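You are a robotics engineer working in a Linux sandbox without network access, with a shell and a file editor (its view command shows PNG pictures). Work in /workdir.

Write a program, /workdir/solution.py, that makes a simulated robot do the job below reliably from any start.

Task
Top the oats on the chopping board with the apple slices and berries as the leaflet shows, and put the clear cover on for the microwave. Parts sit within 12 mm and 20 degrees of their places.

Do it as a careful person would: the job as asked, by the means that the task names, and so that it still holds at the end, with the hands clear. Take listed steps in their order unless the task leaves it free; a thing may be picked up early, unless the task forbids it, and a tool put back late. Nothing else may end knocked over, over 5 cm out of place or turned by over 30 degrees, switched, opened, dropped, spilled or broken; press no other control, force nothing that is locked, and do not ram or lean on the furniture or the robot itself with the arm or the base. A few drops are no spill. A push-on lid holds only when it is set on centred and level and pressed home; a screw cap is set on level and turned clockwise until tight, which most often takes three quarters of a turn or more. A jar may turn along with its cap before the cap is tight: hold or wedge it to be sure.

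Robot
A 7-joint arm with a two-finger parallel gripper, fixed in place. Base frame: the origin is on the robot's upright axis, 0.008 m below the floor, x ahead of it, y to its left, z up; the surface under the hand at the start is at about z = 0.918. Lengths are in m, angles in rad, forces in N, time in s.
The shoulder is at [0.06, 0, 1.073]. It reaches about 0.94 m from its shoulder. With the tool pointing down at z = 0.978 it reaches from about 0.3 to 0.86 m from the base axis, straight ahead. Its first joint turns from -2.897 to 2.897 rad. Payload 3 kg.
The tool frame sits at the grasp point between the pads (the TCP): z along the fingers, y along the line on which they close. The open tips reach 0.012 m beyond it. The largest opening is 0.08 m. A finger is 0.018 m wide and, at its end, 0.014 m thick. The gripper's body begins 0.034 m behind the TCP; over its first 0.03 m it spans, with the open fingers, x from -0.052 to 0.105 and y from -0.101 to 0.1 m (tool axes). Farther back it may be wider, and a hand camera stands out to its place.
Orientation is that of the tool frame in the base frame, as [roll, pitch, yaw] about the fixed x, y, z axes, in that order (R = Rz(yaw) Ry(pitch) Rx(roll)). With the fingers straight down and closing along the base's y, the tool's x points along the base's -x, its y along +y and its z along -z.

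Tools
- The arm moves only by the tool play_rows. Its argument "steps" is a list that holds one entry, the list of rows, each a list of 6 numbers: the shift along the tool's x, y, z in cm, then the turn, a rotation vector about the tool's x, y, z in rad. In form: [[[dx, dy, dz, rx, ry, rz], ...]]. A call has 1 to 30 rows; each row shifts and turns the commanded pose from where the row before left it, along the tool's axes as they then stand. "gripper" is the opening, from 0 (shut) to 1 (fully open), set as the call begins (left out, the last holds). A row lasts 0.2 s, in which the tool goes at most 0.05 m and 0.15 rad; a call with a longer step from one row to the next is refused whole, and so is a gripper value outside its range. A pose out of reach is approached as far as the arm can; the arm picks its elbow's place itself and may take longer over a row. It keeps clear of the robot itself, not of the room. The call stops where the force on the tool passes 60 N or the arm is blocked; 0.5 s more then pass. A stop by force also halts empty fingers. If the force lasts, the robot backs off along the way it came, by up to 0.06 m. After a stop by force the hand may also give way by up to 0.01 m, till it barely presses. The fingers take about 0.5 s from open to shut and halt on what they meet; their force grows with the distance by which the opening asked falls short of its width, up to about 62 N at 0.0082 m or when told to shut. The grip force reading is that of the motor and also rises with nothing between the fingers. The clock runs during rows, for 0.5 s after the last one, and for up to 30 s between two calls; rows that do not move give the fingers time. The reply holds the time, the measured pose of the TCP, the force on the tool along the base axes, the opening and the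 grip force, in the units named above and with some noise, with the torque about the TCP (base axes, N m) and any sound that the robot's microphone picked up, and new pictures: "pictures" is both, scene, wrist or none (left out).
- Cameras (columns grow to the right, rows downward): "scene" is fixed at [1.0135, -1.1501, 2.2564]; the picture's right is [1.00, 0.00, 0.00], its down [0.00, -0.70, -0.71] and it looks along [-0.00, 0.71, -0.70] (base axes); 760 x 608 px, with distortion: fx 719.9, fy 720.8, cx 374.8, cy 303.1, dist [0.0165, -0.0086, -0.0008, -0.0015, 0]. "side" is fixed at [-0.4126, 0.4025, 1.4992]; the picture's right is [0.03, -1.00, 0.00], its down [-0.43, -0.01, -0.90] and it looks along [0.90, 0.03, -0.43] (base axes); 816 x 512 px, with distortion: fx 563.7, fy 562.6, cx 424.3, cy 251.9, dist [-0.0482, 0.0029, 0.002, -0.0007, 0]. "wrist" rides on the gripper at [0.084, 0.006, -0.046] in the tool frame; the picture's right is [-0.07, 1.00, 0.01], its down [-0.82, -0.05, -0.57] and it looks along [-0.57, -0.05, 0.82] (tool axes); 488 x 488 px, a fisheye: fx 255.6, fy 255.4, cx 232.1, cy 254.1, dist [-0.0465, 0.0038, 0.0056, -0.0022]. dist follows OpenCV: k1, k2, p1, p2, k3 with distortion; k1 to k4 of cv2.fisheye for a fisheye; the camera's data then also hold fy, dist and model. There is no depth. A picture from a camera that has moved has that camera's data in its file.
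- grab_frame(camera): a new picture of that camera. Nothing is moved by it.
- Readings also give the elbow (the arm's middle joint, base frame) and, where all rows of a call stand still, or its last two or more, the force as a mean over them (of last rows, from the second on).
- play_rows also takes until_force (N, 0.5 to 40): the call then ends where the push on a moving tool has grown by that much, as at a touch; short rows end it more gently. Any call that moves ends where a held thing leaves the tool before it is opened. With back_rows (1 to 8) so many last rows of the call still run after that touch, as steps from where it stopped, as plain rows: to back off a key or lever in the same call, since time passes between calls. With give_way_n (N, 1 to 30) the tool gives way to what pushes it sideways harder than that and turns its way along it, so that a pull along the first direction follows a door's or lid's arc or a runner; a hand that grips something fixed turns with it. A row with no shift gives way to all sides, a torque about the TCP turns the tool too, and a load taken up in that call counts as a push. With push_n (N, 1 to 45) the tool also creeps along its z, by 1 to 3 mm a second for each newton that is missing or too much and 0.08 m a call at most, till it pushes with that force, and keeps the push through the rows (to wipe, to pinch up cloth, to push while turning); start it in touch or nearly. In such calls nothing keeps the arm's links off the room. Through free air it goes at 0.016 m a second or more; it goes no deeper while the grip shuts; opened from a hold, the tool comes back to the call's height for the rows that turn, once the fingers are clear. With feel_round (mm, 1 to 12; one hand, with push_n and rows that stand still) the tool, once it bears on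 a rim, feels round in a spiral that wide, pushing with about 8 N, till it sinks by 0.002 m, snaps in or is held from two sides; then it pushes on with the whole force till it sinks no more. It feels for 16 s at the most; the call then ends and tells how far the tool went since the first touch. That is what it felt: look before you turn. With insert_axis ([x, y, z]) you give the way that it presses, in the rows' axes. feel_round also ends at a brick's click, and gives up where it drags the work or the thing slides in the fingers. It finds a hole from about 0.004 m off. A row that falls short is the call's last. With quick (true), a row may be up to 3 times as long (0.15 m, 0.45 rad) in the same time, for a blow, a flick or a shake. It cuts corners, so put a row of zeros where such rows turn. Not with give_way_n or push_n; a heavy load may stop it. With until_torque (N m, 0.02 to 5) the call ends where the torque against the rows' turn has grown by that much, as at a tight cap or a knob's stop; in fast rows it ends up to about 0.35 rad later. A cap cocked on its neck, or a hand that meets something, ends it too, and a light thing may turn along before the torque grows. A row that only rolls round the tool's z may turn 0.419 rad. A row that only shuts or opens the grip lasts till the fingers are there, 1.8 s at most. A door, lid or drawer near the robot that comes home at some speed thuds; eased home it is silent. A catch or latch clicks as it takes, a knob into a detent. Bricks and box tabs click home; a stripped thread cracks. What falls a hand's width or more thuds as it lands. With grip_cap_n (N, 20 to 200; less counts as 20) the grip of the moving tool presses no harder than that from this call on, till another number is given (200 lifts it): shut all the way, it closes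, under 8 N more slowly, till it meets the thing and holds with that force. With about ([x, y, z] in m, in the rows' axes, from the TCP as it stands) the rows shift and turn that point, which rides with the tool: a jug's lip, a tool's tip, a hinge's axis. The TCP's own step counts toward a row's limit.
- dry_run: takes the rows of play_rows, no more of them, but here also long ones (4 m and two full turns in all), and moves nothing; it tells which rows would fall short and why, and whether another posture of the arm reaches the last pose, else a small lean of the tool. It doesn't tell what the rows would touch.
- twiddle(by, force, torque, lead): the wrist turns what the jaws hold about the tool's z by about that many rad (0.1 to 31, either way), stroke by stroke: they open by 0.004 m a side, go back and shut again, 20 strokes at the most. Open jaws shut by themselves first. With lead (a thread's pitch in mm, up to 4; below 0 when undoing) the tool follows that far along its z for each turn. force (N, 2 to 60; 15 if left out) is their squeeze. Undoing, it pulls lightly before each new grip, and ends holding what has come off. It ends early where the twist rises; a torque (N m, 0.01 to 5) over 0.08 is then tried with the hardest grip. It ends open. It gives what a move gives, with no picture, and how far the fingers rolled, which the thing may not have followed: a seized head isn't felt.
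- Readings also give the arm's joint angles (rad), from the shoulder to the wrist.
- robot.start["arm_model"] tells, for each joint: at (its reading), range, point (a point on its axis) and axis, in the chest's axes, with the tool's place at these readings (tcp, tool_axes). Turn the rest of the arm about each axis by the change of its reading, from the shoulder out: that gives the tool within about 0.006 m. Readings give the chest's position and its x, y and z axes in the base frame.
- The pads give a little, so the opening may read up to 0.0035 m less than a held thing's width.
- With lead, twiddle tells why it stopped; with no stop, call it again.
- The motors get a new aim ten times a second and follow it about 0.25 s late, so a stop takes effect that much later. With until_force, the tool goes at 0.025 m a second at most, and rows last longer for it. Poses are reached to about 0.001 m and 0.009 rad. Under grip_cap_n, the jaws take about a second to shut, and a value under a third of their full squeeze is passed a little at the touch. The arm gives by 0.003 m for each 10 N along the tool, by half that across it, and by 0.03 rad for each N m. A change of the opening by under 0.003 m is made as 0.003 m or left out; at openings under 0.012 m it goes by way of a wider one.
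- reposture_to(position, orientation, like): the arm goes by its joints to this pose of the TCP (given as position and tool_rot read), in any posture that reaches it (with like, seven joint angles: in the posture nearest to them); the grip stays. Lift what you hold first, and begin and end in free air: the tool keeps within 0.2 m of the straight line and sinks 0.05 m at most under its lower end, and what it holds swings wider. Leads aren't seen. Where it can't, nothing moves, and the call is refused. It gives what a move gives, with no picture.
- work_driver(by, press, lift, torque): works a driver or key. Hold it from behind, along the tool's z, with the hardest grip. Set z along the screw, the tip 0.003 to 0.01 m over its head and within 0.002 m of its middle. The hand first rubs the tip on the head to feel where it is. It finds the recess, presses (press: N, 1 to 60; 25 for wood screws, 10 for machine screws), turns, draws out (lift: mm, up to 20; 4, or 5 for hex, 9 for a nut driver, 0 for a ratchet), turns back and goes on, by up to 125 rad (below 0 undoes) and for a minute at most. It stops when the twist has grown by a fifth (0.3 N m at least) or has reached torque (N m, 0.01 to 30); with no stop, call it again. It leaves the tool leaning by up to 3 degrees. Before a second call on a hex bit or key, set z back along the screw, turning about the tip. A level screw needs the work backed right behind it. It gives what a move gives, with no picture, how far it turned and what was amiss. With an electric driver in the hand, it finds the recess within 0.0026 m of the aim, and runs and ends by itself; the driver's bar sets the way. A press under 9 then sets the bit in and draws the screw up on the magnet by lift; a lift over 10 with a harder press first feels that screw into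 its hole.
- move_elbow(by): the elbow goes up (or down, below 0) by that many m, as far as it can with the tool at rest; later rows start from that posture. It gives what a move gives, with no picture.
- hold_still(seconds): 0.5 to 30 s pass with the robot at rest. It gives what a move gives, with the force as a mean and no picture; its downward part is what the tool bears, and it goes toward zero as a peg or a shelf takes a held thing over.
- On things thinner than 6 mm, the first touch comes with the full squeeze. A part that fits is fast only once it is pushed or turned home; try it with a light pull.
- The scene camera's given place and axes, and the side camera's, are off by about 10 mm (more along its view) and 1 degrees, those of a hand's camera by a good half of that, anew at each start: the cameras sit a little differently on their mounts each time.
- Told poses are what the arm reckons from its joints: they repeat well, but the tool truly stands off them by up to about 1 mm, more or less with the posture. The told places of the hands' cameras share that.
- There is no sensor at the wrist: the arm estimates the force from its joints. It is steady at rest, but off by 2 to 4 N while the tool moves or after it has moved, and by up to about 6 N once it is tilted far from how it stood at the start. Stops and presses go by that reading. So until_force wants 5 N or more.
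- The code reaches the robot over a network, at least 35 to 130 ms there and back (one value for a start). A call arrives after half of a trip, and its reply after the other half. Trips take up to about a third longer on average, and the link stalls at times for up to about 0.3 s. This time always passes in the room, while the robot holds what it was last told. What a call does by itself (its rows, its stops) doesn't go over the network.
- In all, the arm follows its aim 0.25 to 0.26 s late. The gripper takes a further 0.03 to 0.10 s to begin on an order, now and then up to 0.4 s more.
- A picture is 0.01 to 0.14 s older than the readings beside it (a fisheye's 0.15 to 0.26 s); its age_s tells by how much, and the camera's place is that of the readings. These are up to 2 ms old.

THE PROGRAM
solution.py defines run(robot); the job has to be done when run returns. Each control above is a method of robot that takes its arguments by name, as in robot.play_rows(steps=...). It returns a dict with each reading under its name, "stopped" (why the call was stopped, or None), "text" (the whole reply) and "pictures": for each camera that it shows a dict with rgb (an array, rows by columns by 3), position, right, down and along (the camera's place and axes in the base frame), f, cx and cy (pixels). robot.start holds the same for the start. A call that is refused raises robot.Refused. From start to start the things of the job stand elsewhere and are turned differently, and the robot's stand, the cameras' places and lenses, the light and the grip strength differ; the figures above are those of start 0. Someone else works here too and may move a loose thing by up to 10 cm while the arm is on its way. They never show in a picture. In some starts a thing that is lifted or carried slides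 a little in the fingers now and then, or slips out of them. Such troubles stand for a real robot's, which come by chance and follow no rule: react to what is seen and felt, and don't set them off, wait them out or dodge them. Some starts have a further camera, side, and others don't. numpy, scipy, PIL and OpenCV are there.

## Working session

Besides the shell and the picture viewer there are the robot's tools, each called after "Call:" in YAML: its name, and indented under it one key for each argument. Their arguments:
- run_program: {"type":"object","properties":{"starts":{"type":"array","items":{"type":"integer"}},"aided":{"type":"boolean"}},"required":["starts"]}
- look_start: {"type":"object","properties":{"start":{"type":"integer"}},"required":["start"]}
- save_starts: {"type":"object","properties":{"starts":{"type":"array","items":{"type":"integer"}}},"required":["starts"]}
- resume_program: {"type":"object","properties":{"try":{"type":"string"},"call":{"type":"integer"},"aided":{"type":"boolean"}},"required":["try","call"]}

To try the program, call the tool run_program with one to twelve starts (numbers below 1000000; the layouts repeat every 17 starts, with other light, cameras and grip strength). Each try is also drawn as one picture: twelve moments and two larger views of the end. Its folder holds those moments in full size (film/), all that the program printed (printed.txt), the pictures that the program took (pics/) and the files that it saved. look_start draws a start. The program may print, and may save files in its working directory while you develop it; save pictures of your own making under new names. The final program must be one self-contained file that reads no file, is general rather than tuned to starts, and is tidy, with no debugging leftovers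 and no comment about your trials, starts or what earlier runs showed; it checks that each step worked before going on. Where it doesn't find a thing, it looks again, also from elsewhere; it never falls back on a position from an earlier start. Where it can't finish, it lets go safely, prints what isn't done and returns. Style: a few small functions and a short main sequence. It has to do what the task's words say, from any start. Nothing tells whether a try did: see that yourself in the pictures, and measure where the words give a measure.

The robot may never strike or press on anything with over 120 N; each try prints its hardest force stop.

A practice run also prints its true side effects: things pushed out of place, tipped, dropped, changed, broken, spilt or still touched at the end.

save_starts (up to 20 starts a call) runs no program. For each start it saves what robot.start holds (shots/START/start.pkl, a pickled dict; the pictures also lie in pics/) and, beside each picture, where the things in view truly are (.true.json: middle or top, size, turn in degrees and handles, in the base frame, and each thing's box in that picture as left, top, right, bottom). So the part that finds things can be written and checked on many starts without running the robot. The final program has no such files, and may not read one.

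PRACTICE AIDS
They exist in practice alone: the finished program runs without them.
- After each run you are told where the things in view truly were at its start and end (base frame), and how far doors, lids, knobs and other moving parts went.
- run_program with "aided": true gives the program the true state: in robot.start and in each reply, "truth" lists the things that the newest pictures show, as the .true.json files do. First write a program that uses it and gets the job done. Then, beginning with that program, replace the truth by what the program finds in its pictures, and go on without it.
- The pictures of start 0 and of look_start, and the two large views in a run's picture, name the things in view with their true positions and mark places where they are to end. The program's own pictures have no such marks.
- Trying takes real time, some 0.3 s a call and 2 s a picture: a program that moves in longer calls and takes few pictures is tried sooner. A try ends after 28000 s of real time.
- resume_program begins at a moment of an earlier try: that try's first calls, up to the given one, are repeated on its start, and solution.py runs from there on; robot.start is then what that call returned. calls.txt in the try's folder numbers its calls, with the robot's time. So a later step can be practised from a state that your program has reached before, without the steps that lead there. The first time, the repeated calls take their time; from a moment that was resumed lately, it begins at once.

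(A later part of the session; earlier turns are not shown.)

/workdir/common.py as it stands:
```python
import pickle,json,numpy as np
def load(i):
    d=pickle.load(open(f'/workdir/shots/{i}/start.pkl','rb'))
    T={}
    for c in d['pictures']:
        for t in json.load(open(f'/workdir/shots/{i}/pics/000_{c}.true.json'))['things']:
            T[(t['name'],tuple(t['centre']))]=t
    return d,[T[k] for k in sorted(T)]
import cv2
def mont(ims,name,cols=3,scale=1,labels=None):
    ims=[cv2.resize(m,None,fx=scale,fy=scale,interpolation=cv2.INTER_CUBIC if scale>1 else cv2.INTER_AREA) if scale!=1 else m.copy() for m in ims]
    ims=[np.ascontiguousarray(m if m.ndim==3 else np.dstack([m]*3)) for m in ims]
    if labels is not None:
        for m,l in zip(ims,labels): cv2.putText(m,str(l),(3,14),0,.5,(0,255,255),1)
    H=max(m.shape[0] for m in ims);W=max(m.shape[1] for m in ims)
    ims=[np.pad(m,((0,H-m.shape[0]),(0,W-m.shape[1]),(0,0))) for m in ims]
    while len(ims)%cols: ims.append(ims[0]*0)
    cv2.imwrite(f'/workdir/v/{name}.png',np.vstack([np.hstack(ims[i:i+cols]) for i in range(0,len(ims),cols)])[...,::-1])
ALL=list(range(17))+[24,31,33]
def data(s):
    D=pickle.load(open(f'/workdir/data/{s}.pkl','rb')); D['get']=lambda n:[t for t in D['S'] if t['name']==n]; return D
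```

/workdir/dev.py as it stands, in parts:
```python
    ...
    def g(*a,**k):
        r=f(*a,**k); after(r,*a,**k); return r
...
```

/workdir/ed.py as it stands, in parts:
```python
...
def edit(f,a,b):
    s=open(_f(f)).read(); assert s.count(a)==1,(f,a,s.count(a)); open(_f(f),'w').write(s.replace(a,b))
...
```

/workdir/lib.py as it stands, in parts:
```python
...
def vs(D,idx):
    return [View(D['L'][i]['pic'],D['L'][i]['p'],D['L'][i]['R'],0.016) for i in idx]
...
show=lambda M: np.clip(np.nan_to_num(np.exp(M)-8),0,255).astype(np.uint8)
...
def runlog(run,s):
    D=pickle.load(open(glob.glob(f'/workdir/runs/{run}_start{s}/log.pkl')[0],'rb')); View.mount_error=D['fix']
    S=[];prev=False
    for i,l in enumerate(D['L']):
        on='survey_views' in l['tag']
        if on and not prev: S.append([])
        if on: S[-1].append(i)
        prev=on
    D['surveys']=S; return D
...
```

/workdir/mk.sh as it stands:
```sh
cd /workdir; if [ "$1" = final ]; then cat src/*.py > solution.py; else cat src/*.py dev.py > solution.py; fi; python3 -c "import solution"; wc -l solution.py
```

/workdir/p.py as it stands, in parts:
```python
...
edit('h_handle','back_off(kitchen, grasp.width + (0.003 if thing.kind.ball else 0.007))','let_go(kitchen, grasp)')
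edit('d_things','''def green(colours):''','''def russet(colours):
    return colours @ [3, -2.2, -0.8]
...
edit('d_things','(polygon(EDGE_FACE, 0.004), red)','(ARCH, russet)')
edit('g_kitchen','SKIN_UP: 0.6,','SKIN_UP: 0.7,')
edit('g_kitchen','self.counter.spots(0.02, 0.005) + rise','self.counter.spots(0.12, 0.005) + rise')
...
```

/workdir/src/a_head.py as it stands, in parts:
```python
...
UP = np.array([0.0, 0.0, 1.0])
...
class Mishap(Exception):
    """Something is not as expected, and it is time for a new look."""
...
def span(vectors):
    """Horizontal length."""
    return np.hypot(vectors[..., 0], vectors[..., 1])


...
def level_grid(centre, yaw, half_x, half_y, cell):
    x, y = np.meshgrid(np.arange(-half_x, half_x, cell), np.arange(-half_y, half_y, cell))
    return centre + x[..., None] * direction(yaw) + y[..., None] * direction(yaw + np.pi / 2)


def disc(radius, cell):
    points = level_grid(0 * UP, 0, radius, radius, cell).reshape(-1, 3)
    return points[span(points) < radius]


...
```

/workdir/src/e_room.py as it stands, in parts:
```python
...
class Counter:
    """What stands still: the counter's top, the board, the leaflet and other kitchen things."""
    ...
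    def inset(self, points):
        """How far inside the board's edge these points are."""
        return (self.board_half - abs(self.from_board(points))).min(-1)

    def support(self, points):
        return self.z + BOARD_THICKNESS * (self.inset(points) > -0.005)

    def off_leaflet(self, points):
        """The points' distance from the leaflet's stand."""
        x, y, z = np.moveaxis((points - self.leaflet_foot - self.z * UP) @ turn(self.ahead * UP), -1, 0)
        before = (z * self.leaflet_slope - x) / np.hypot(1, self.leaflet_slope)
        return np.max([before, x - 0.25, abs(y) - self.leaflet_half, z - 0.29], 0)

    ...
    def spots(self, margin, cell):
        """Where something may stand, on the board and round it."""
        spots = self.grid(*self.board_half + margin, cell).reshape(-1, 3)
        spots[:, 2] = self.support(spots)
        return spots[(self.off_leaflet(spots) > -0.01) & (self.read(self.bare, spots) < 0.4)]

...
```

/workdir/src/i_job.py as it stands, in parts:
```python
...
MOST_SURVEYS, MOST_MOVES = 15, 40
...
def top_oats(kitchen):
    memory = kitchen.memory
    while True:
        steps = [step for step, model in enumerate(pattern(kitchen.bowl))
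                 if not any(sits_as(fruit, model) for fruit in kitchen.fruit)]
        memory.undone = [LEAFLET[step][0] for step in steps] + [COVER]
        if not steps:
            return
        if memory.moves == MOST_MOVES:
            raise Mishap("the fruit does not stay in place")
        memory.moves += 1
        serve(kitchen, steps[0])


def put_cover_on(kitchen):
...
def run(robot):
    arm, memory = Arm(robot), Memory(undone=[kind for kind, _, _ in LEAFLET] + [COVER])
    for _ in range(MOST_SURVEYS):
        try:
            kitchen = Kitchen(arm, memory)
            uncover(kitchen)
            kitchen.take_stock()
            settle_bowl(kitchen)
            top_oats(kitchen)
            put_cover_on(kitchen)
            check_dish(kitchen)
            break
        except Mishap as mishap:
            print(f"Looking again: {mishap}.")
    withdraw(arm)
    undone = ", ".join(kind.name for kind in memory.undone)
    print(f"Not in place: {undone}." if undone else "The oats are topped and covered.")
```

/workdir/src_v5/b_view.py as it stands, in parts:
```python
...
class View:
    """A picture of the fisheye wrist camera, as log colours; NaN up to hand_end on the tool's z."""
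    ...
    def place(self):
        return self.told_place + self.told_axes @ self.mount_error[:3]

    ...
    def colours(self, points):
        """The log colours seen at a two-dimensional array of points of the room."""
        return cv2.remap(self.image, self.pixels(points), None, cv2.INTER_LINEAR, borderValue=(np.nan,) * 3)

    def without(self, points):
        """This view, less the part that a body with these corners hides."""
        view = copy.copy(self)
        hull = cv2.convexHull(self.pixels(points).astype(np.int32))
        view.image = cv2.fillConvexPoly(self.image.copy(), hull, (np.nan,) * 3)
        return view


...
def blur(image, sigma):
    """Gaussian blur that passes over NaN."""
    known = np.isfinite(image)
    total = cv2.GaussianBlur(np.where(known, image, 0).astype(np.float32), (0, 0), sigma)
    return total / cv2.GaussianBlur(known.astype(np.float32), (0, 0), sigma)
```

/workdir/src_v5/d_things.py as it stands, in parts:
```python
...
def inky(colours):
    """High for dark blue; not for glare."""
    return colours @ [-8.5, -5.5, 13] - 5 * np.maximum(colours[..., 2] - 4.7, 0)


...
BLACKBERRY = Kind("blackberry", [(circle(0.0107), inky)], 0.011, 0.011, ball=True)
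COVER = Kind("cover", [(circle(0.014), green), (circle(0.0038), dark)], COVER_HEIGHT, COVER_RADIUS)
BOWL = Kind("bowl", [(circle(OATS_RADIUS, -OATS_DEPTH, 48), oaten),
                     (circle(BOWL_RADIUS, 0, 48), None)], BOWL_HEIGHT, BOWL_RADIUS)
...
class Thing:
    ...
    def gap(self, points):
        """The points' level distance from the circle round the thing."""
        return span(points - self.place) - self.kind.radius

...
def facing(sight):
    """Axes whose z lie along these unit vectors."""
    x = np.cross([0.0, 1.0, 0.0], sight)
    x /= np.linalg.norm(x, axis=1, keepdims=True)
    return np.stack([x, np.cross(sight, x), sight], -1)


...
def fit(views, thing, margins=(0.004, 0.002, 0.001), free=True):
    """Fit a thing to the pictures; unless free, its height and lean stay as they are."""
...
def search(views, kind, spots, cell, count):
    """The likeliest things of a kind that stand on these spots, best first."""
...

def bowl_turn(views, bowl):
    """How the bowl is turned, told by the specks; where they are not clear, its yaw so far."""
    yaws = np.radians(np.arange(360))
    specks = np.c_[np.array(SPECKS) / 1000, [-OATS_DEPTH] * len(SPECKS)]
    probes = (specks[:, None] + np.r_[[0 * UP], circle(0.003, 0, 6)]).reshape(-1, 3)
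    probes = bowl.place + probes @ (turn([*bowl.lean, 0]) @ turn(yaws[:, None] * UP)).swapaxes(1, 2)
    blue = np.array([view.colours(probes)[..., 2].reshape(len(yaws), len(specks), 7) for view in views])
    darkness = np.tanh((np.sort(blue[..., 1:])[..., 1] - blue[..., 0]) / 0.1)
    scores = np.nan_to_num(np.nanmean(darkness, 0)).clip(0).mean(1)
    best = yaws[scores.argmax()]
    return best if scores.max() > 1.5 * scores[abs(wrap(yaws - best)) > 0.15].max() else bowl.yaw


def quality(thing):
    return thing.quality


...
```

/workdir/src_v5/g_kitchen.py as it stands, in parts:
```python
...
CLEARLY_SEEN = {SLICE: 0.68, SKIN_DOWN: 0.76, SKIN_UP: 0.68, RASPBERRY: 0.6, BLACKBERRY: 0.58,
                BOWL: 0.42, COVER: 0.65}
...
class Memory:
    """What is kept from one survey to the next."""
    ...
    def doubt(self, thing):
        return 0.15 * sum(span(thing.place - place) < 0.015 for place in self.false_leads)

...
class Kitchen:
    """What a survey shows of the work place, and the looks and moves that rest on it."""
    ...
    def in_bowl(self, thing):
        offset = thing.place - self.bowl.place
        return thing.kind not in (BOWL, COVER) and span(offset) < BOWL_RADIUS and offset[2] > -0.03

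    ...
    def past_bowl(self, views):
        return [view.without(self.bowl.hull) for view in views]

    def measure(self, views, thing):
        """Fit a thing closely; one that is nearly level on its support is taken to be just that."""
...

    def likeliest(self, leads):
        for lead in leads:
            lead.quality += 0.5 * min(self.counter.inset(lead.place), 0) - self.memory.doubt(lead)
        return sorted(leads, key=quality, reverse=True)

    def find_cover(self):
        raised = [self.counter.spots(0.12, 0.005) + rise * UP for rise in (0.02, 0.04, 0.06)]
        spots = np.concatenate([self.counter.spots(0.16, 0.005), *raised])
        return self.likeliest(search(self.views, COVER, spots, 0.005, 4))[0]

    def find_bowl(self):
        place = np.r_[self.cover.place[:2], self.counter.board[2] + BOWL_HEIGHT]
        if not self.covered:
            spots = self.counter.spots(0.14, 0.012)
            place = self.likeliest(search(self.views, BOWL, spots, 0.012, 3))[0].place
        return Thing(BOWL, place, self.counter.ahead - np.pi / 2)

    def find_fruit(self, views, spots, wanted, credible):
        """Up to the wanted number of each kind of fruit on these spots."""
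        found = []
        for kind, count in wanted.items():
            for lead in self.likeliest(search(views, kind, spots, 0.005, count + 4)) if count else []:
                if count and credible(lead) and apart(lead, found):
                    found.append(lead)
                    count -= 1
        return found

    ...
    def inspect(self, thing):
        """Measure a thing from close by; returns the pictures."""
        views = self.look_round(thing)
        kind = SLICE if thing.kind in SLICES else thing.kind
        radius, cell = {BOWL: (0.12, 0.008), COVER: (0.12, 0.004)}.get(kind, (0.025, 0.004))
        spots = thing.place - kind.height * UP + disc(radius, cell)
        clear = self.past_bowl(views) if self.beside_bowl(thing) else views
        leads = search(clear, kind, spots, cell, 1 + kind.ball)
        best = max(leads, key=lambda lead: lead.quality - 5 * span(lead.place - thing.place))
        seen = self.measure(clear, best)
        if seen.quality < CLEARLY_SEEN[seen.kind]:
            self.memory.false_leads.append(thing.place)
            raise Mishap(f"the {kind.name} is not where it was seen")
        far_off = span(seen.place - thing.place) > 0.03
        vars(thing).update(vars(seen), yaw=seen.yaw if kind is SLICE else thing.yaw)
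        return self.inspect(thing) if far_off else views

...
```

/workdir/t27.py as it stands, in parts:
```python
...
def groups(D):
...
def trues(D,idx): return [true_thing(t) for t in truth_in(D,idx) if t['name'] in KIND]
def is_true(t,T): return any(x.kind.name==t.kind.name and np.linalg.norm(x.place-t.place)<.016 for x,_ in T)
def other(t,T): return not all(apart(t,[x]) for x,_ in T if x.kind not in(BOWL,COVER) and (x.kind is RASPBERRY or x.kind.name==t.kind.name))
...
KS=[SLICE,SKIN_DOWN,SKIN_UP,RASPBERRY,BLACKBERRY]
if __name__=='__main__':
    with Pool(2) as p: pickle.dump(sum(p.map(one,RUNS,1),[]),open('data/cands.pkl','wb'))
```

View /workdir/v/crop.png

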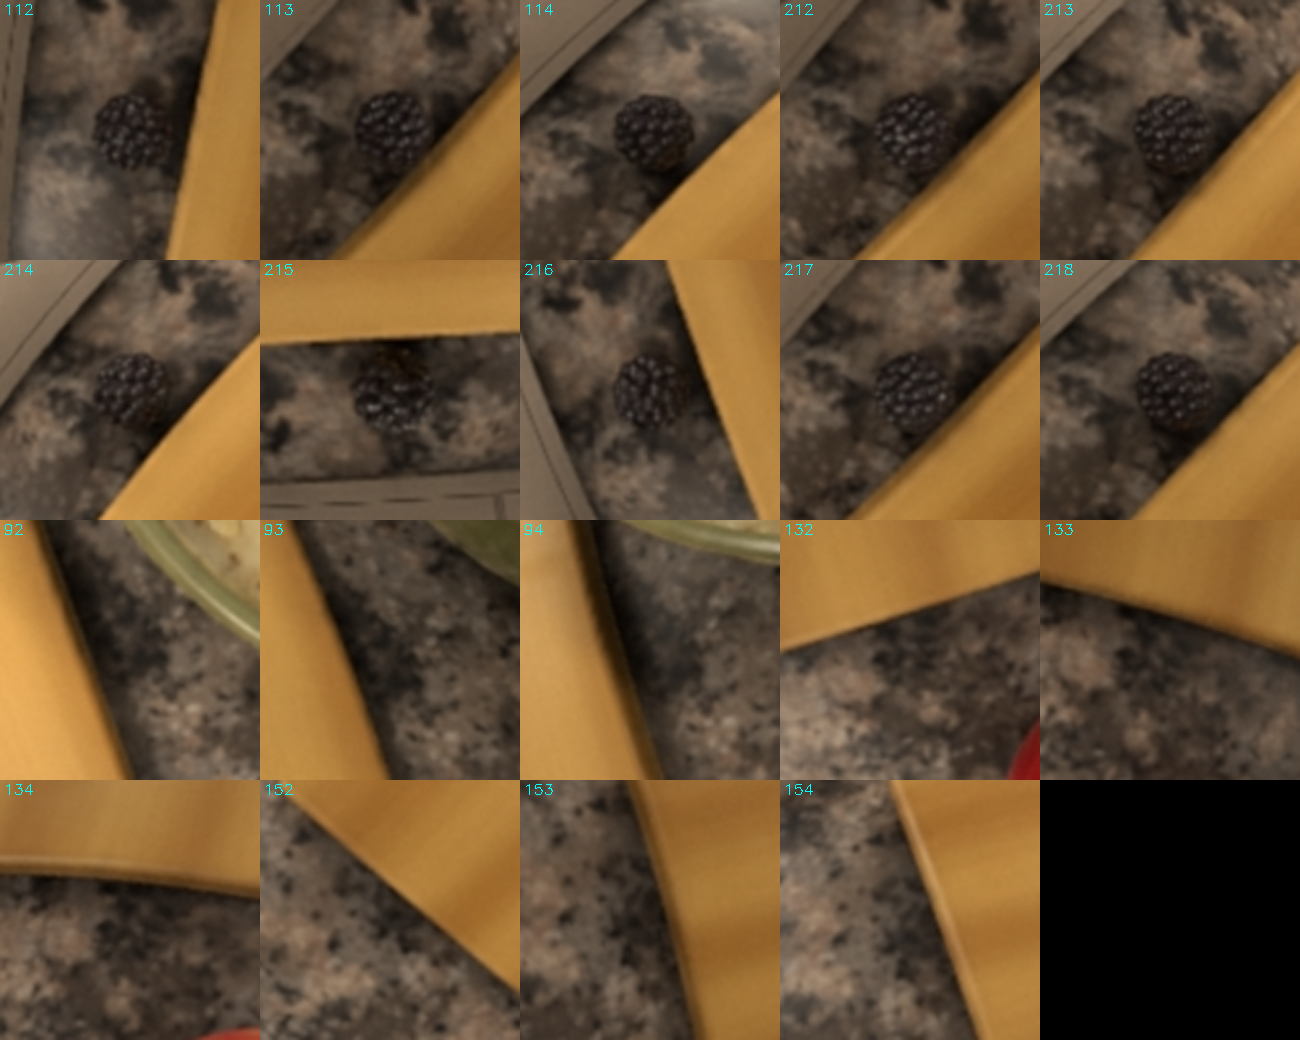

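```bash
cd /workdir && export OMP_NUM_THREADS=1 OPENBLAS_NUM_THREADS=1; ls -d runs/*/log.pkl | sed 's/runs\///; s/\/log.pkl//; s/_start/:/' | tr '\n' ' '; df -h /workdir | tail -1; free -g | head -2
cat > t44.py <<'E'
"""blackberry candidates (true/false) with camera-facing and level patches"""
from t27 import *
G=level_grid(0*UP,0,.021,.021,.0007)
def patches(V,t,z):
    out=[]
    for v in V:
        s=v.place-t.place; d=np.linalg.norm(s); s/=d
        if s[2]>.48 or len(V)==1: out.append((s[2],d,v.colours(t.place+G@facing(s[None])[0].T).astype(np.float16),v.colours(G+[*t.place[:2],z]).mean(-1).astype(np.float16)))
    return out
def one(a):
    try: D=runlog(*a)
    except Exception as e: return []
    out=[]; ns=0
    for tag,idx in groups(D):
        if tag not in('survey','serve','take','glance'): continue
        T=trues(D,idx); B=[t for t,_ in T if t.kind is BOWL]
        if not T: continue
        V=vs(D,idx); W=[v.without(B[0].hull) for v in V] if B else V
        F=[t for t,_ in T if t.kind is BLACKBERRY and t.place[2]<.955]; C=[]
        lens=np.mean([v.place for v in V],0)
        if tag=='survey':
            ns+=1
            if ns>(8 if a[1]==2005 else 1) or not B: continue
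            c=Counter(V); View.mount_error=D['fix']; sp=c.spots(.2,.005); n=8
        elif tag=='glance':
            F=[t for t in F if span(t.place-D['L'][idx[0]]['p'])<.03]; n=0; sp=np.zeros((0,3))
        else:
            sp=lens+disc(.08,.005); sp[:,2]=c.support(sp); sp=sp[c.off_leaflet(sp)>-.01]; n=3; F=[t for t in F if span(t.place-lens)<.08]
        for t,_ in T: sp=sp[t.gap(sp)>(-.015 if t.kind is BOWL else 0 if t.kind is COVER else .006)]
        if n and len(sp): C=[t for t in search(W,BLACKBERRY,sp,.005,n) if not is_true(t,T) and not other(t,T)]
        R=[(fit(W,t,(.002,.0015),free=False),1) for t in F]+[(t,0) for t in C]
        out+=[dict(run=a,tag=tag,idx=idx,ok=ok,place=t.place,q=t.quality,inset=c.inset(t.place),P=patches(W,t,t.place[2]-.011)) for t,ok in R]
    print(a,len(out),flush=True); return out
if __name__=='__main__':
    R=[(d.split('/')[1][:3],int(d.split('/')[1].split('start')[1])) for d in sorted(glob.glob('runs/*/log.pkl'))]
    R=[r for r in R if r[0] in('026','027','031','033','034','035','036','038','039','040','045')][::-1]
    with Pool(2) as p: pickle.dump(sum(p.map(one,R,1),[]),open('data/bb.pkl','wb'))
E
nohup python3 t44.py > v/t44.txt 2>&1 &
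sleep 560; tail -3 v/t44.txt; wc -l v/t44.txt
```

```text
003:6 004:6 006:0 006:1 006:10 006:11 006:2 006:3 006:4 006:5 006:6 006:7 006:8 006:9 007:12 007:13 007:14 007:15 007:16 007:24 007:31 007:33 008:4 009:16 013:0 014:1 014:13 015:11 015:14 015:16 015:5 015:6 015:7 019:113 019:115 019:116 019:117 019:118 019:16 020:113 020:116 021:113 021:116 021:118 026:102 026:104 026:105 026:106 026:109 026:110 027:103 027:107 027:108 027:111 027:112 027:113 027:114 027:115 027:117 031:111 031:116 031:117 031:118 033:202 033:205 033:207 033:208 033:209 033:215 033:217 034:111 034:116 034:200 034:201 034:202 034:203 034:204 034:206 035:116 036:118 036:200 036:203 036:220 037:116 038:300 038:301 038:302 038:303 038:304 038:305 039:306 039:307 039:308 039:309 039:310 039:311 039:312 039:313 039:314 039:315 039:316 040:1001 040:1002 040:1003 040:1004 040:1005 040:1006 040:1007 040:1008 040:1009 040:1010 040:1011 040:1012 042:2012 043:2012 044:2012 045:2005 /dev/vda        252G   23G   60G  28% /
               total        used        free      shared  buff/cache   available
Mem:               3           0           3           0           0           3
('034', 203) 786
('034', 200) 42
('034', 116) 38
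42 v/t44.txt
```

```bash
cd /workdir && export OMP_NUM_THREADS=1 OPENBLAS_NUM_THREADS=1; while pgrep -f t44.py >/dev/null; do sleep 5; done; tail -2 v/t44.txt; ls -la data/bb.pkl
cat > t45.py <<'E'
from lib import *
import collections
S=[s for s in pickle.load(open('data/bb.pkl','rb')) if s['P']]
for s in S: s['grp']={'take':'serve'}.get(s['tag'],s['tag'])
if __name__=='__main__':
    print(collections.Counter((s['grp'],s['ok']) for s in S))
    ims=[];lab=[]
    for g in('serve','survey'):
      for ok in(1,0):
        seen=collections.Counter(); n=0
        for s in sorted([s for s in S if s['grp']==g and s['ok']==ok],key=lambda s:s['q']*(1 if ok else -1)):
            seen[s['run']]+=1
            if seen[s['run']]>1: continue
            p=max(s['P'],key=lambda p:p[0]*np.isfinite(p[2]).mean()); ims.append(np.clip(show(p[2].astype(np.float32))*1.6,0,255).astype(np.uint8)); lab.append(f"{s['run'][1]} {s['q']:.2f}"); n+=1
            if n==20: break
    mont(ims,'bb',10,2.2,lab)
E
python3 t45.py
```

```text
('026', 102) 42
('027', 111) 11
-rw-r--r-- 1 agent agent 533001177 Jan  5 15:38 data/bb.pkl
Counter({('serve', 0): 2319, ('survey', 0): 600, ('serve', 1): 529, ('glance', 1): 346, ('survey', 1): 211})
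```

View /workdir/v/bb.png

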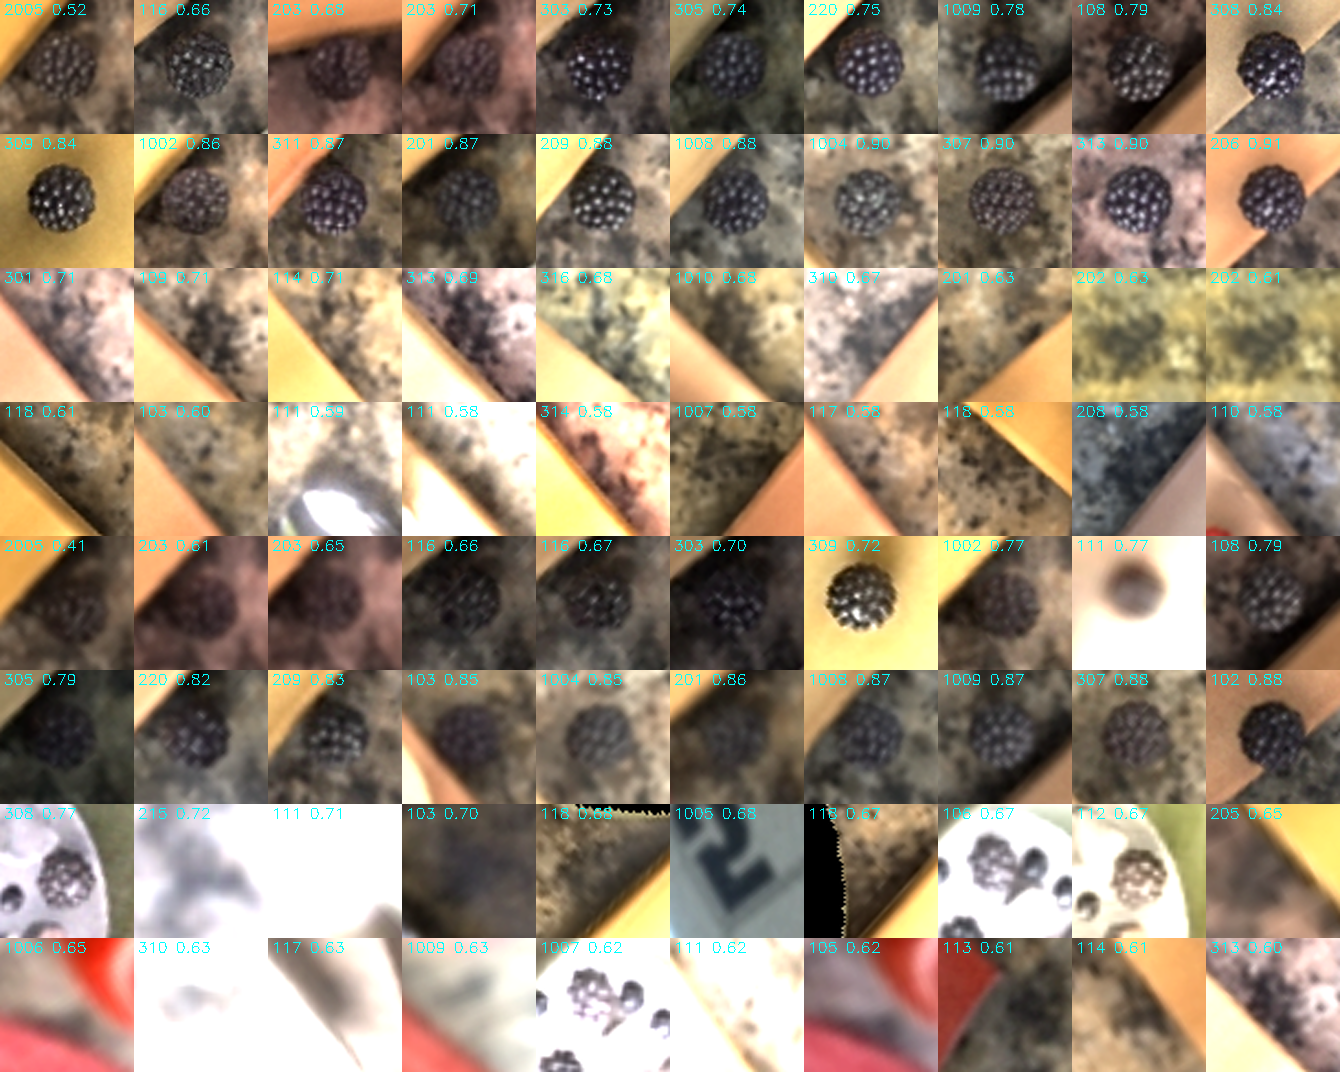

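```bash
cd /workdir && export OMP_NUM_THREADS=1 OPENBLAS_NUM_THREADS=1; cat > t46.py <<'E'
from t45 import *
G=level_grid(0*UP,0,.021,.021,.0007); r=span(G); IN=r<.0085
def agree(gs,m):
    if len(gs)<2: return np.nan
    d=np.array([(blur(g,1.5)-blur(g,5))[m] for g in gs]); d=d-np.nanmean(d,1,keepdims=True); d/=np.nanstd(d,1,keepdims=True)+.003
    c=np.isfinite(d).sum(0); return np.nansum(np.nansum(d,0)**2-np.nansum(d**2,0))/(c*(c-1)).sum()
def feats(s):
    F=[];W=[]
    for sz,d,c,l in s['P']:
        c=c.astype(np.float32); g=c.mean(-1)
        if np.isfinite(g[IN]).mean()<.8: continue
        gi=np.where(IN,g,np.nan); b1=blur(gi,.7); b2=blur(gi,2.2); f=(b1-b2)[IN]; co=b2[IN]
        sd=np.nanstd(f)+.002; ring=(r>.0125)&(r<.02)
        mg=c@[1,-2,1]; bl=c@[-1,0,1]
        F.append([np.log(sd),np.log(np.nanstd(co)+.01),np.log(sd/(np.nanstd(co)+.01)),np.nanmean((f-np.nanmean(f))**3)/sd**3,np.nanmean(g[IN]),np.nanmean(mg[IN])-np.nanpercentile(mg[ring],70),np.nanmean(bl[IN])-np.nanpercentile(bl[ring],70),np.nanmean(inky(c)[IN])-np.nanpercentile(inky(c)[ring],70)]); W.append((sz-.45*(len(s['P'])>1))**2/d**2)
    f=np.average(F,0,W) if F else np.full(8,np.nan)
    return np.r_[s['q'],f,agree([p[3].astype(np.float32) for p in s['P']],IN),agree([p[2].astype(np.float32).mean(-1) for p in s['P']],IN)]
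X=np.array([feats(s) for s in S]); N='q fine coarse ratio skew grey magenta blue inky flat ball'.split()
pickle.dump((X,N,[{k:v for k,v in s.items() if k!='P'} for s in S]),open('data/bbf.pkl','wb'))
ok=np.array([s['ok'] for s in S])>0; grp=np.array([s['grp'] for s in S])
for g in('serve','survey','glance'):
    print(g)
    for i,n in enumerate(N):
        a=X[(grp==g)&ok,i]; b=X[(grp==g)&~ok&(X[:,0]>.35),i]
        print(f'  {n:8s}',np.nanpercentile(a,[0,2,50,98,100]).round(2),np.nanpercentile(b,[0,2,50,98,100]).round(2) if len(b) else '')
E
python3 t46.py
```

```text
serve
  q        [0.52 0.72 0.98 1.   1.  ] [0.35 0.35 0.42 0.6  0.71]
  fine     [-2.74 -2.43 -2.01 -1.48 -1.34] [-4.66 -3.97 -2.62 -2.18 -1.61]
  coarse   [-2.75 -2.64 -2.26 -1.78 -1.6 ] [-3.36 -2.62 -1.8  -1.17 -0.77]
  ratio    [-0.42 -0.27  0.18  0.78  1.02] [-2.38 -1.58 -0.81 -0.34 -0.16]
  skew     [-0.18 -0.11  0.21  0.7   0.85] [-1.74 -1.   -0.01  1.17  2.12]
  grey     [3.41 3.61 3.84 4.44 4.61] [3.37 3.61 4.3  4.98 5.22]
  magenta  [-0.    0.04  0.11  0.39  0.45] [-1.08 -0.13 -0.01  0.03  0.05]
  blue     [0.05 0.1  0.24 0.7  0.78] [-0.2  -0.08  0.02  0.08  0.17]
  inky     [ 1.26  1.54  3.46  9.39 10.44] [-1.65 -0.42  0.56  1.31  2.91]
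  flat     [-0.23 -0.16  0.01  0.19  0.24] [-0.24 -0.09  0.59  0.94  0.96]
  ball     [-0.02  0.1   0.37  0.55  0.61] [-0.48 -0.27  0.09  0.65  0.86]
survey
  q        [0.41 0.48 0.95 1.   1.  ] [0.35 0.36 0.47 0.65 0.77]
  fine     [-3.18 -3.1  -2.45 -1.84 -1.63] [-4.83 -4.34 -2.96 -2.08 -1.82]
  coarse   [-2.77 -2.6  -2.1  -1.48 -1.  ] [-3.22 -2.79 -1.76 -1.1  -0.73]
  ratio    [-2.03 -1.1  -0.33  0.24  0.41] [-2.21 -1.86 -1.21 -0.51 -0.38]
  skew     [-0.14 -0.06  0.23  0.61  0.81] [-2.91 -1.06  0.09  2.04  2.74]
  grey     [3.39 3.51 3.96 4.54 4.67] [2.97 3.51 4.28 5.06 5.35]
  magenta  [-0.04  0.01  0.14  0.31  0.34] [-1.09 -0.75 -0.02  0.03  0.07]
  blue     [-0.02  0.04  0.33  0.6   0.69] [-0.19 -0.1   0.02  0.11  0.31]
  inky     [0.52 0.96 4.96 7.97 9.13] [-1.49 -0.63  0.66  1.97  2.93]
  flat     [-0.09 -0.06  0.07  0.22  0.49] [-0.53 -0.25  0.22  0.75  0.91]
  ball     [0.01 0.04 0.33 0.6  0.69] [-0.64 -0.2   0.13  0.56  0.87]
glance
  q        [0.16 0.59 1.   1.   1.  ] 
  fine     [-2.47 -2.4  -2.08 -1.47 -1.28] 
  coarse   [-2.78 -2.63 -1.95 -1.36 -1.25] 
  ratio    [-0.58 -0.52 -0.16  0.8   1.19] 
  skew     [-0.29 -0.22  0.15  0.65  0.82] 
  grey     [3.41 3.6  3.84 4.28 4.52] 
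  magenta  [-0.2  -0.04  0.22  0.31  0.48] 
  blue     [-0.17  0.05  0.42  0.6   0.76] 
  inky     [ 0.04  1.56  6.09  8.05 10.24] 
  flat     [nan nan nan nan nan] 
  ball     [nan nan nan nan nan] 
```

```bash
cd /workdir && export OMP_NUM_THREADS=1 OPENBLAS_NUM_THREADS=1; cat > t47.py <<'E'
from t45 import *
S=[s for s in S if s['ok'] or s['q']>.33]
G=level_grid(0*UP,0,.021,.021,.0007)[14:47,14:47]; r=span(G)
for s in S: s['P']=[(a,d,c[14:47,14:47].astype(np.float32)) for a,d,c,l in s['P']]
pickle.dump(S,open('data/bb2.pkl','wb'))
E
python3 t47.py; cat > t48.py <<'E'
from lib import *
S=pickle.load(open('data/bb2.pkl','rb')); G=level_grid(0*UP,0,.021,.021,.0007)[14:47,14:47]; r=span(G)
ok=np.array([s['ok'] for s in S])>0; grp=np.array([s['grp'] for s in S]); Q=np.array([s['q'] for s in S])
def beads(s,R,s0,s1,s2,eps):
    F=[];W=[]
    for sz,d,c in s['P']:
        g=np.where(r<R,c.mean(-1),np.nan)
        if np.isfinite(g[r<R]).mean()<.8: continue
        F.append(np.log((np.nanstd((blur(g,s0)-blur(g,s1))[r<R])+.002)/(np.nanstd(blur(g,s2)[r<R])+eps))); W.append((sz-.45*(len(s['P'])>1))**2/d**2)
    return np.average(F,0,W) if F else -3
def rep(name,B):
    m=grp=='serve'; B=B-np.percentile(B[m&ok],2); o=f'{name} sep {B[m&ok].min():.2f}/{B[m&~ok].max():.2f}'
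    for w in(.3,.6):
        z=Q+w*np.clip(B,-1,.3)
        for g in('serve','survey'): m=grp==g; o+=f' | {g[:3]} {np.percentile(z[m&ok],[0,2]).round(2)}/{np.percentile(z[m&~ok],[100,99]).round(2)}'
    print(o,flush=True)
if __name__=='__main__':
  for a in ((.0085,.7,2.2,2.2,.01),(.0085,.7,1.5,3,.01),(.0085,1,1.6,3,.01),(.0075,1,1.6,3,.01),(.0085,1,1.6,3,.03),(.0085,1,2.2,2.2,.01),(.0085,1,3,3,.02),(.0085,1,1.6,2.2,.01),(.0095,1,1.6,2.2,.01),(.0085,1,1.6,1.6,.01)): rep(a,np.array([beads(s,*a) for s in S]))
E
python3 t48.py
```

```text
(0.0085, 0.7, 2.2, 2.2, 0.01) sep -0.15/0.10 | ser [0.61 0.75]/[0.62 0.49] | sur [0.26 0.38]/[0.7  0.48] | ser [0.69 0.77]/[0.55 0.44] | sur [0.1 0.2]/[0.64 0.42]
(0.0085, 0.7, 1.5, 3, 0.01) sep -0.18/0.15 | ser [0.61 0.75]/[0.6  0.47] | sur [0.22 0.33]/[0.68 0.46] | ser [0.68 0.76]/[0.58 0.4 ] | sur [0.03 0.17]/[0.6  0.39]
(0.0085, 1, 1.6, 3, 0.01) sep -0.18/0.22 | ser [0.61 0.75]/[0.63 0.49] | sur [0.24 0.36]/[0.69 0.48] | ser [0.69 0.76]/[0.62 0.45] | sur [0.07 0.18]/[0.62 0.41]
(0.0075, 1, 1.6, 3, 0.01) sep -0.16/0.19 | ser [0.61 0.76]/[0.57 0.48] | sur [0.23 0.36]/[0.58 0.45] | ser [0.67 0.76]/[0.58 0.42] | sur [0.05 0.18]/[0.52 0.33]
(0.0085, 1, 1.6, 3, 0.03) sep -0.15/0.13 | ser [0.61 0.75]/[0.64 0.49] | sur [0.25 0.37]/[0.71 0.49] | ser [0.69 0.76]/[0.56 0.43] | sur [0.09 0.19]/[0.66 0.44]
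(0.0085, 1, 2.2, 2.2, 0.01) sep -0.15/0.16 | ser [0.61 0.75]/[0.64 0.51] | sur [0.27 0.4 ]/[0.72 0.5 ] | ser [0.69 0.77]/[0.59 0.48] | sur [0.13 0.22]/[0.67 0.45]
(0.0085, 1, 3, 3, 0.02) sep -0.14/0.39 | ser [0.61 0.75]/[0.71 0.57] | sur [0.29 0.42]/[0.75 0.57] | ser [0.69 0.77]/[0.72 0.57] | sur [0.17 0.27]/[0.73 0.58]
(0.0085, 1, 1.6, 2.2, 0.01) sep -0.15/0.07 | ser [0.61 0.75]/[0.61 0.48] | sur [0.25 0.37]/[0.7  0.47] | ser [0.69 0.77]/[0.53 0.43] | sur [0.09 0.19]/[0.62 0.4 ]
(0.0095, 1, 1.6, 2.2, 0.01) sep -0.14/0.16 | ser [0.61 0.75]/[0.6  0.49] | sur [0.25 0.36]/[0.73 0.47] | ser [0.7  0.77]/[0.55 0.46] | sur [0.08 0.2 ]/[0.69 0.4 ]
(0.0085, 1, 1.6, 1.6, 0.01) sep -0.14/0.02 | ser [0.61 0.75]/[0.6  0.48] | sur [0.26 0.39]/[0.7  0.46] | ser [0.68 0.76]/[0.5 0.4] | sur [0.11 0.2 ]/[0.63 0.39]
```

```bash
cd /workdir && export OMP_NUM_THREADS=1 OPENBLAS_NUM_THREADS=1; cat > t49.py <<'E'
from t48 import *
import collections
def per(s):
    o=[]
    for sz,d,c in s['P']:
        g=np.where(r<.0085,c.mean(-1),np.nan)
        if np.isfinite(g[r<.0085]).all(): a,b=blur(g,1)[r<.0085],blur(g,1.6)[r<.0085]; o.append((sz,d,np.std(a-b),np.std(b)))
    return np.array(o).reshape(-1,4)
PP=[per(s) for s in S]; ins=np.array([min(s['inset'],0) for s in S]); key=[(s['run'],s['idx'][0]) for s in S]
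K=collections.defaultdict(list)
for i,k in enumerate(key):
    if grp[i]=='survey': K[k].append(i)
def show2(name,z):
    m=grp=='serve'; o=f'{name:28s} ser {np.percentile(z[m&ok],[0,1,2]).round(2)}/{np.percentile(z[m&~ok],[100,99]).round(2)}'; z=z+.5*ins
    g=[(z[I][ok[I]].min()-z[I][~ok[I]].max(),(z[I][~ok[I]]>z[I][ok[I]].min()).sum()) for I in K.values() if ok[I].any() and not ok[I].all()]
    g=np.array(g); m=grp=='survey'; print(o,'sur min',z[m&ok].min().round(2),'outranked',g[:,1].sum(),np.sort(g[:,0])[[0,1,2,4,8]].round(2))
show2('plain',Q)
for p in(0,.5,1,1.5):
  for agg in('mean','best3'):
    def B1(x):
        if not len(x): return -9
        b=np.log((x[:,2]+.001)/(x[:,3]+.01)*(x[:,1]/.17)**p)
        return b.mean() if agg=='mean' else b[np.argsort(x[:,1])[:3]].mean()
    B=np.array([B1(x) for x in PP]); m=grp=='serve'; b0=(np.percentile(B[m&ok],1)+np.percentile(B[m&~ok],99))/2
    for k in(3,6): show2(f'p{p} {agg} b0 {np.exp(b0):.3f} k{k}',Q+.2*np.tanh(k*(B-b0)))
E
python3 t49.py
```

```text
plain                        ser [0.52 0.69 0.72]/[0.71 0.64] sur min 0.41 outranked 14.0 [-0.06 -0.05 -0.02 -0.01  0.06]
p0 mean b0 0.288 k3          ser [0.71 0.79 0.81]/[0.55 0.49] sur min 0.23 outranked 8.0 [-0.04 -0.03 -0.01  0.01  0.06]
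p0 mean b0 0.288 k6          ser [0.72 0.81 0.85]/[0.54 0.47] sur min 0.21 outranked 14.0 [-0.06 -0.04 -0.02 -0.01  0.06]
p0 best3 b0 0.288 k3         ser [0.71 0.79 0.81]/[0.55 0.49] sur min 0.23 outranked 6.0 [-0.03 -0.02  0.02  0.1   0.15]
p0 best3 b0 0.288 k6         ser [0.72 0.81 0.85]/[0.54 0.47] sur min 0.21 outranked 8.0 [-0.06 -0.04 -0.    0.05  0.12]
p0.5 mean b0 0.298 k3        ser [0.71 0.79 0.8 ]/[0.56 0.47] sur min 0.3 outranked 0.0 [0.05 0.05 0.05 0.05 0.09]
p0.5 mean b0 0.298 k6        ser [0.72 0.8  0.84]/[0.52 0.47] sur min 0.25 outranked 4.0 [-0.01 -0.01 -0.    0.01  0.06]
p0.5 best3 b0 0.298 k3       ser [0.71 0.79 0.8 ]/[0.56 0.47] sur min 0.27 outranked 0.0 [0.   0.02 0.07 0.07 0.23]
p0.5 best3 b0 0.298 k6       ser [0.72 0.8  0.84]/[0.52 0.47] sur min 0.22 outranked 7.0 [-0.04 -0.03  0.02  0.11  0.24]
p1 mean b0 0.310 k3          ser [0.71 0.78 0.79]/[0.57 0.47] sur min 0.46 outranked 1.0 [-0.05  0.13  0.16  0.18  0.21]
p1 mean b0 0.310 k6          ser [0.72 0.79 0.82]/[0.52 0.48] sur min 0.47 outranked 1.0 [-0.06  0.16  0.21  0.23  0.24]
p1 best3 b0 0.310 k3         ser [0.71 0.78 0.79]/[0.57 0.47] sur min 0.35 outranked 2.0 [-0.23  0.04  0.05  0.09  0.26]
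p1 best3 b0 0.310 k6         ser [0.72 0.79 0.82]/[0.52 0.48] sur min 0.29 outranked 1.0 [-0.28  0.03  0.04  0.1   0.26]
p1.5 mean b0 0.321 k3        ser [0.7  0.77 0.79]/[0.59 0.49] sur min 0.59 outranked 1.0 [-0.03  0.06  0.07  0.08  0.14]
p1.5 mean b0 0.321 k6        ser [0.72 0.78 0.81]/[0.53 0.49] sur min 0.61 outranked 0.0 [0.   0.01 0.01 0.04 0.1 ]
p1.5 best3 b0 0.321 k3       ser [0.7  0.77 0.79]/[0.59 0.49] sur min 0.45 outranked 7.0 [-0.14 -0.09 -0.05  0.05  0.19]
p1.5 best3 b0 0.321 k6       ser [0.72 0.78 0.81]/[0.53 0.49] sur min 0.48 outranked 10.0 [-0.18 -0.11 -0.05  0.01  0.12]
```

```bash
cd /workdir && export OMP_NUM_THREADS=1 OPENBLAS_NUM_THREADS=1; rm data/bb.pkl; cp -r src src_v6; cat ed.py; cat > p8.py <<'E'
from ed import *
edit('d_things','''def bowl_turn(views, bowl):''','''def beadiness(views, berry):
    """From -1 for a mere blotch to 1 for a berry's even, finely beaded skin."""
    patch = level_grid(0 * UP, 0, 0.009, 0.009, 0.0007)
    inside, ratios = span(patch) < 0.0085, []
    for view in views:
        sight = view.place - berry.place
        distance = np.linalg.norm(sight)
        grey = view.colours(berry.place + patch @ facing(sight[None] / distance)[0].T).mean(-1)
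        if sight[2] > 0.48 * distance and np.isfinite(grey[inside]).all():
            sharp, soft = (blur(np.where(inside, grey, np.nan), sigma)[inside] for sigma in (1, 1.6))
            ratios.append((np.std(sharp - soft) + 0.001) / (np.std(soft) + 0.01) * distance / 0.053)
    return np.tanh(5 * np.log(ratios).mean()) if ratios else -1


def bowl_turn(views, bowl):''')
edit('g_kitchen','''    def likeliest(self, leads):
        for lead in leads:
            lead.quality += 0.5 * min(self.counter.inset(lead.place), 0) - self.memory.doubt(lead)
        return sorted(leads, key=quality, reverse=True)
''','''    def credit(self, views, thing):
        """The counter's blotches have a blackberry's outline, so its beads count toward its quality."""
        return 0.2 * beadiness(views, thing) if thing.kind is BLACKBERRY and not self.in_bowl(thing) else 0

    def likeliest(self, views, kind, spots, cell, count):
        """As search, preferring what is near the board and has not proved false before."""
        leads = search(views, kind, spots, cell, count)
        for lead in leads:
            lead.quality += 0.5 * min(self.counter.inset(lead.place), 0)
            lead.quality += self.credit(views, lead) - self.memory.doubt(lead)
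        return sorted(leads, key=quality, reverse=True)
''')
edit('g_kitchen','self.likeliest(search(self.views, COVER, spots, 0.005, 4))[0]','self.likeliest(self.views, COVER, spots, 0.005, 4)[0]')
edit('g_kitchen','self.likeliest(search(self.views, BOWL, spots, 0.012, 3))[0]','self.likeliest(self.views, BOWL, spots, 0.012, 3)[0]')
edit('g_kitchen','self.likeliest(search(views, kind, spots, 0.005, count + 4)) if count','self.likeliest(views, kind, spots, 0.005, count + 4 + 6 * kind.ball) if count')
edit('g_kitchen','if seen.quality < CLEARLY_SEEN[seen.kind]:','if seen.quality + self.credit(clear, seen) < CLEARLY_SEEN[seen.kind]:')
E
python3 p8.py; cat > t50.py <<'E'
from t27 import *
def one(a):
    D=runlog(*a); k=Kitchen.__new__(Kitchen); k.memory=Memory([]); k.held=None; o=[]; ns=0
    for tag,idx in groups(D):
        T=trues(D,idx); F=[t for t,_ in T if t.kind is BLACKBERRY and t.place[2]<.955]
        if tag=='survey':
            ns+=1
            if ns>(15 if a[1]==2005 else 1): break
            k.views=vs(D,idx); k.counter=Counter(k.views); k.bowl=[t for t,_ in T if t.kind is BOWL][0]; k.cover=[t for t,_ in T if t.kind is COVER][0]
            sp=k.counter.spots(.2,.005); sp=sp[(span(sp-k.bowl.place)>.06)&(span(sp-k.cover.place)>.081)]; t0=time.time()
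            L=[l for l in k.likeliest(k.past_bowl(k.views),BLACKBERRY,sp,.005,len(F)+10) if is_true(l,T) or not other(l,T)]
            print(a,f't{time.time()-t0:.1f}',' '.join(f"{'*'*is_true(l,T)}{l.quality:.2f}" for l in L[:6]),flush=True)
        elif tag in('serve','take') and a[1]==2005 and ns>1:
            V=k.past_bowl(vs(D,idx)); lens=np.mean([v.place for v in V],0); sp=lens+disc(.03,.004); sp[:,2]=k.counter.z
            l=k.measure(V,search(V,BLACKBERRY,sp,.004,2)[0]); print('      close',is_true(l,T),round(l.quality,2),round(k.credit(V,l),2))
with Pool(2) as p: p.map(one,[('045',2005),('036',203),('034',116),('038',303),('038',305),('039',309),('034',111),('034',201),('039',308),('033',215),('027',103),('040',1002),('040',1005),('033',208)],1)
E
python3 t50.py
```

```text
def _f(f): return f if '.' in f else f'/workdir/src/{f}.py'
def edit(f,a,b):
    s=open(_f(f)).read(); assert s.count(a)==1,(f,a,s.count(a)); open(_f(f),'w').write(s.replace(a,b))
def between(f,a,b,new):
    s=open(_f(f)).read(); i=s.index(a); j=s.index(b,i) if b else len(s); open(_f(f),'w').write(s[:i]+new+s[j:])
('045', 2005) t0.9 *0.89 *0.82 *0.61 0.30 0.29 0.28
('036', 203) t1.0 *0.88 *0.84 *0.53 0.33 0.27 0.26
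('045', 2005) t0.8 *0.52 0.30 0.30 0.29 0.19 0.18
('034', 116) t0.9 *1.14 *1.01 *0.88 0.54 0.52 0.46
('038', 303) t0.9 *1.16 *1.08 *0.93 0.56 0.40 0.39
      close True 0.56 0.19
('045', 2005) t0.8 *0.47 0.27 0.27 0.27 0.25 0.16
('038', 305) t1.0 *1.12 *1.11 *0.90 0.51 0.34 0.32
      close False 0.47 -0.19
('045', 2005) t0.8 *0.51 0.27 0.27 0.26 0.22 0.16
      close False 0.47 -0.2
('045', 2005) t0.8 *0.58 0.26 0.25 0.23 0.21 0.17
('039', 309) t1.0 *1.15 *1.13 *1.13 0.64 0.59 0.57
      close False 0.19 -0.2
('045', 2005) t0.8 *0.43 0.27 0.26 0.25 0.18 0.17
('034', 111) t0.9 *0.78 *0.77 *0.76 0.48 0.47 0.41
      close False 0.29 -0.2
('045', 2005) t0.7 *0.49 0.28 0.27 0.27 0.26 0.20
('034', 201) t0.9 *0.90 *0.74 *0.68 0.39 0.36 0.33
      close True 0.6 0.2
      close True 0.56 0.2
('045', 2005) t0.7 *0.50 0.28 0.27 0.26 0.22 0.17
('039', 308) t0.7 *1.15 *1.15 *1.14 0.85 0.41 0.38
      close False 0.47 -0.2
('045', 2005) t0.8 *0.67 0.28 0.27 0.27 0.25 0.16
('033', 215) t0.8 *1.01 *0.97 *0.86 0.43 0.43 0.38
      close False 0.24 -0.2
('045', 2005) t0.7 *0.65 0.29 0.26 0.26 0.25 0.25
('027', 103) t0.8 *1.12 *1.10 *0.70 0.40 0.27 0.23
      close False 0.38 -0.2
('045', 2005) t0.7 *0.54 0.29 0.25 0.24 0.23 0.17
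('040', 1002) t0.9 *1.11 *1.09 *0.89 0.54 0.39 0.35
('045', 2005) t0.8 *0.64 0.27 0.27 0.25 0.24 0.18
('040', 1005) t0.9 *1.04 *0.99 *0.94 0.38 0.34 0.31
('033', 208) t0.8 *1.20 *1.20 *1.15 0.40 0.29 0.28
      close False 0.45 -0.2
('045', 2005) t0.7 *0.59 0.33 0.28 0.26 0.25 0.21
      close False 0.19 -0.2
('045', 2005) t0.7 *0.74 0.31 0.29 0.28 0.26 0.21
      close False 0.49 -0.18
('045', 2005) t0.7 *0.51 0.28 0.28 0.27 0.25 0.20
```

```bash
cd /workdir && cat > p9.py <<'E'
from ed import *
edit('i_job','''        if memory.moves == MOST_MOVES:
            raise Mishap("the fruit does not stay in place")
        memory.moves += 1
''','''        memory.moves += 1
        if memory.moves > MOST_MOVES:
            raise Mishap("the fruit does not stay in place")
''')
edit('i_job','''        except Mishap as mishap:
''','''        except Mishap as mishap:
            if memory.moves > MOST_MOVES:
                break
''')
edit('g_kitchen','''            for lead in self.likeliest(views, kind, spots, 0.005, count + 4 + 6 * kind.ball) if count else []:
''','''            leads = self.likeliest(views, kind, spots, 0.005, count + 4 + 6 * kind.ball) if count else []
            for lead in leads:
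''')
E
python3 p9.py; awk 'length>110' src/*.py; sh mk.sh
```

```text
1590 solution.py
```

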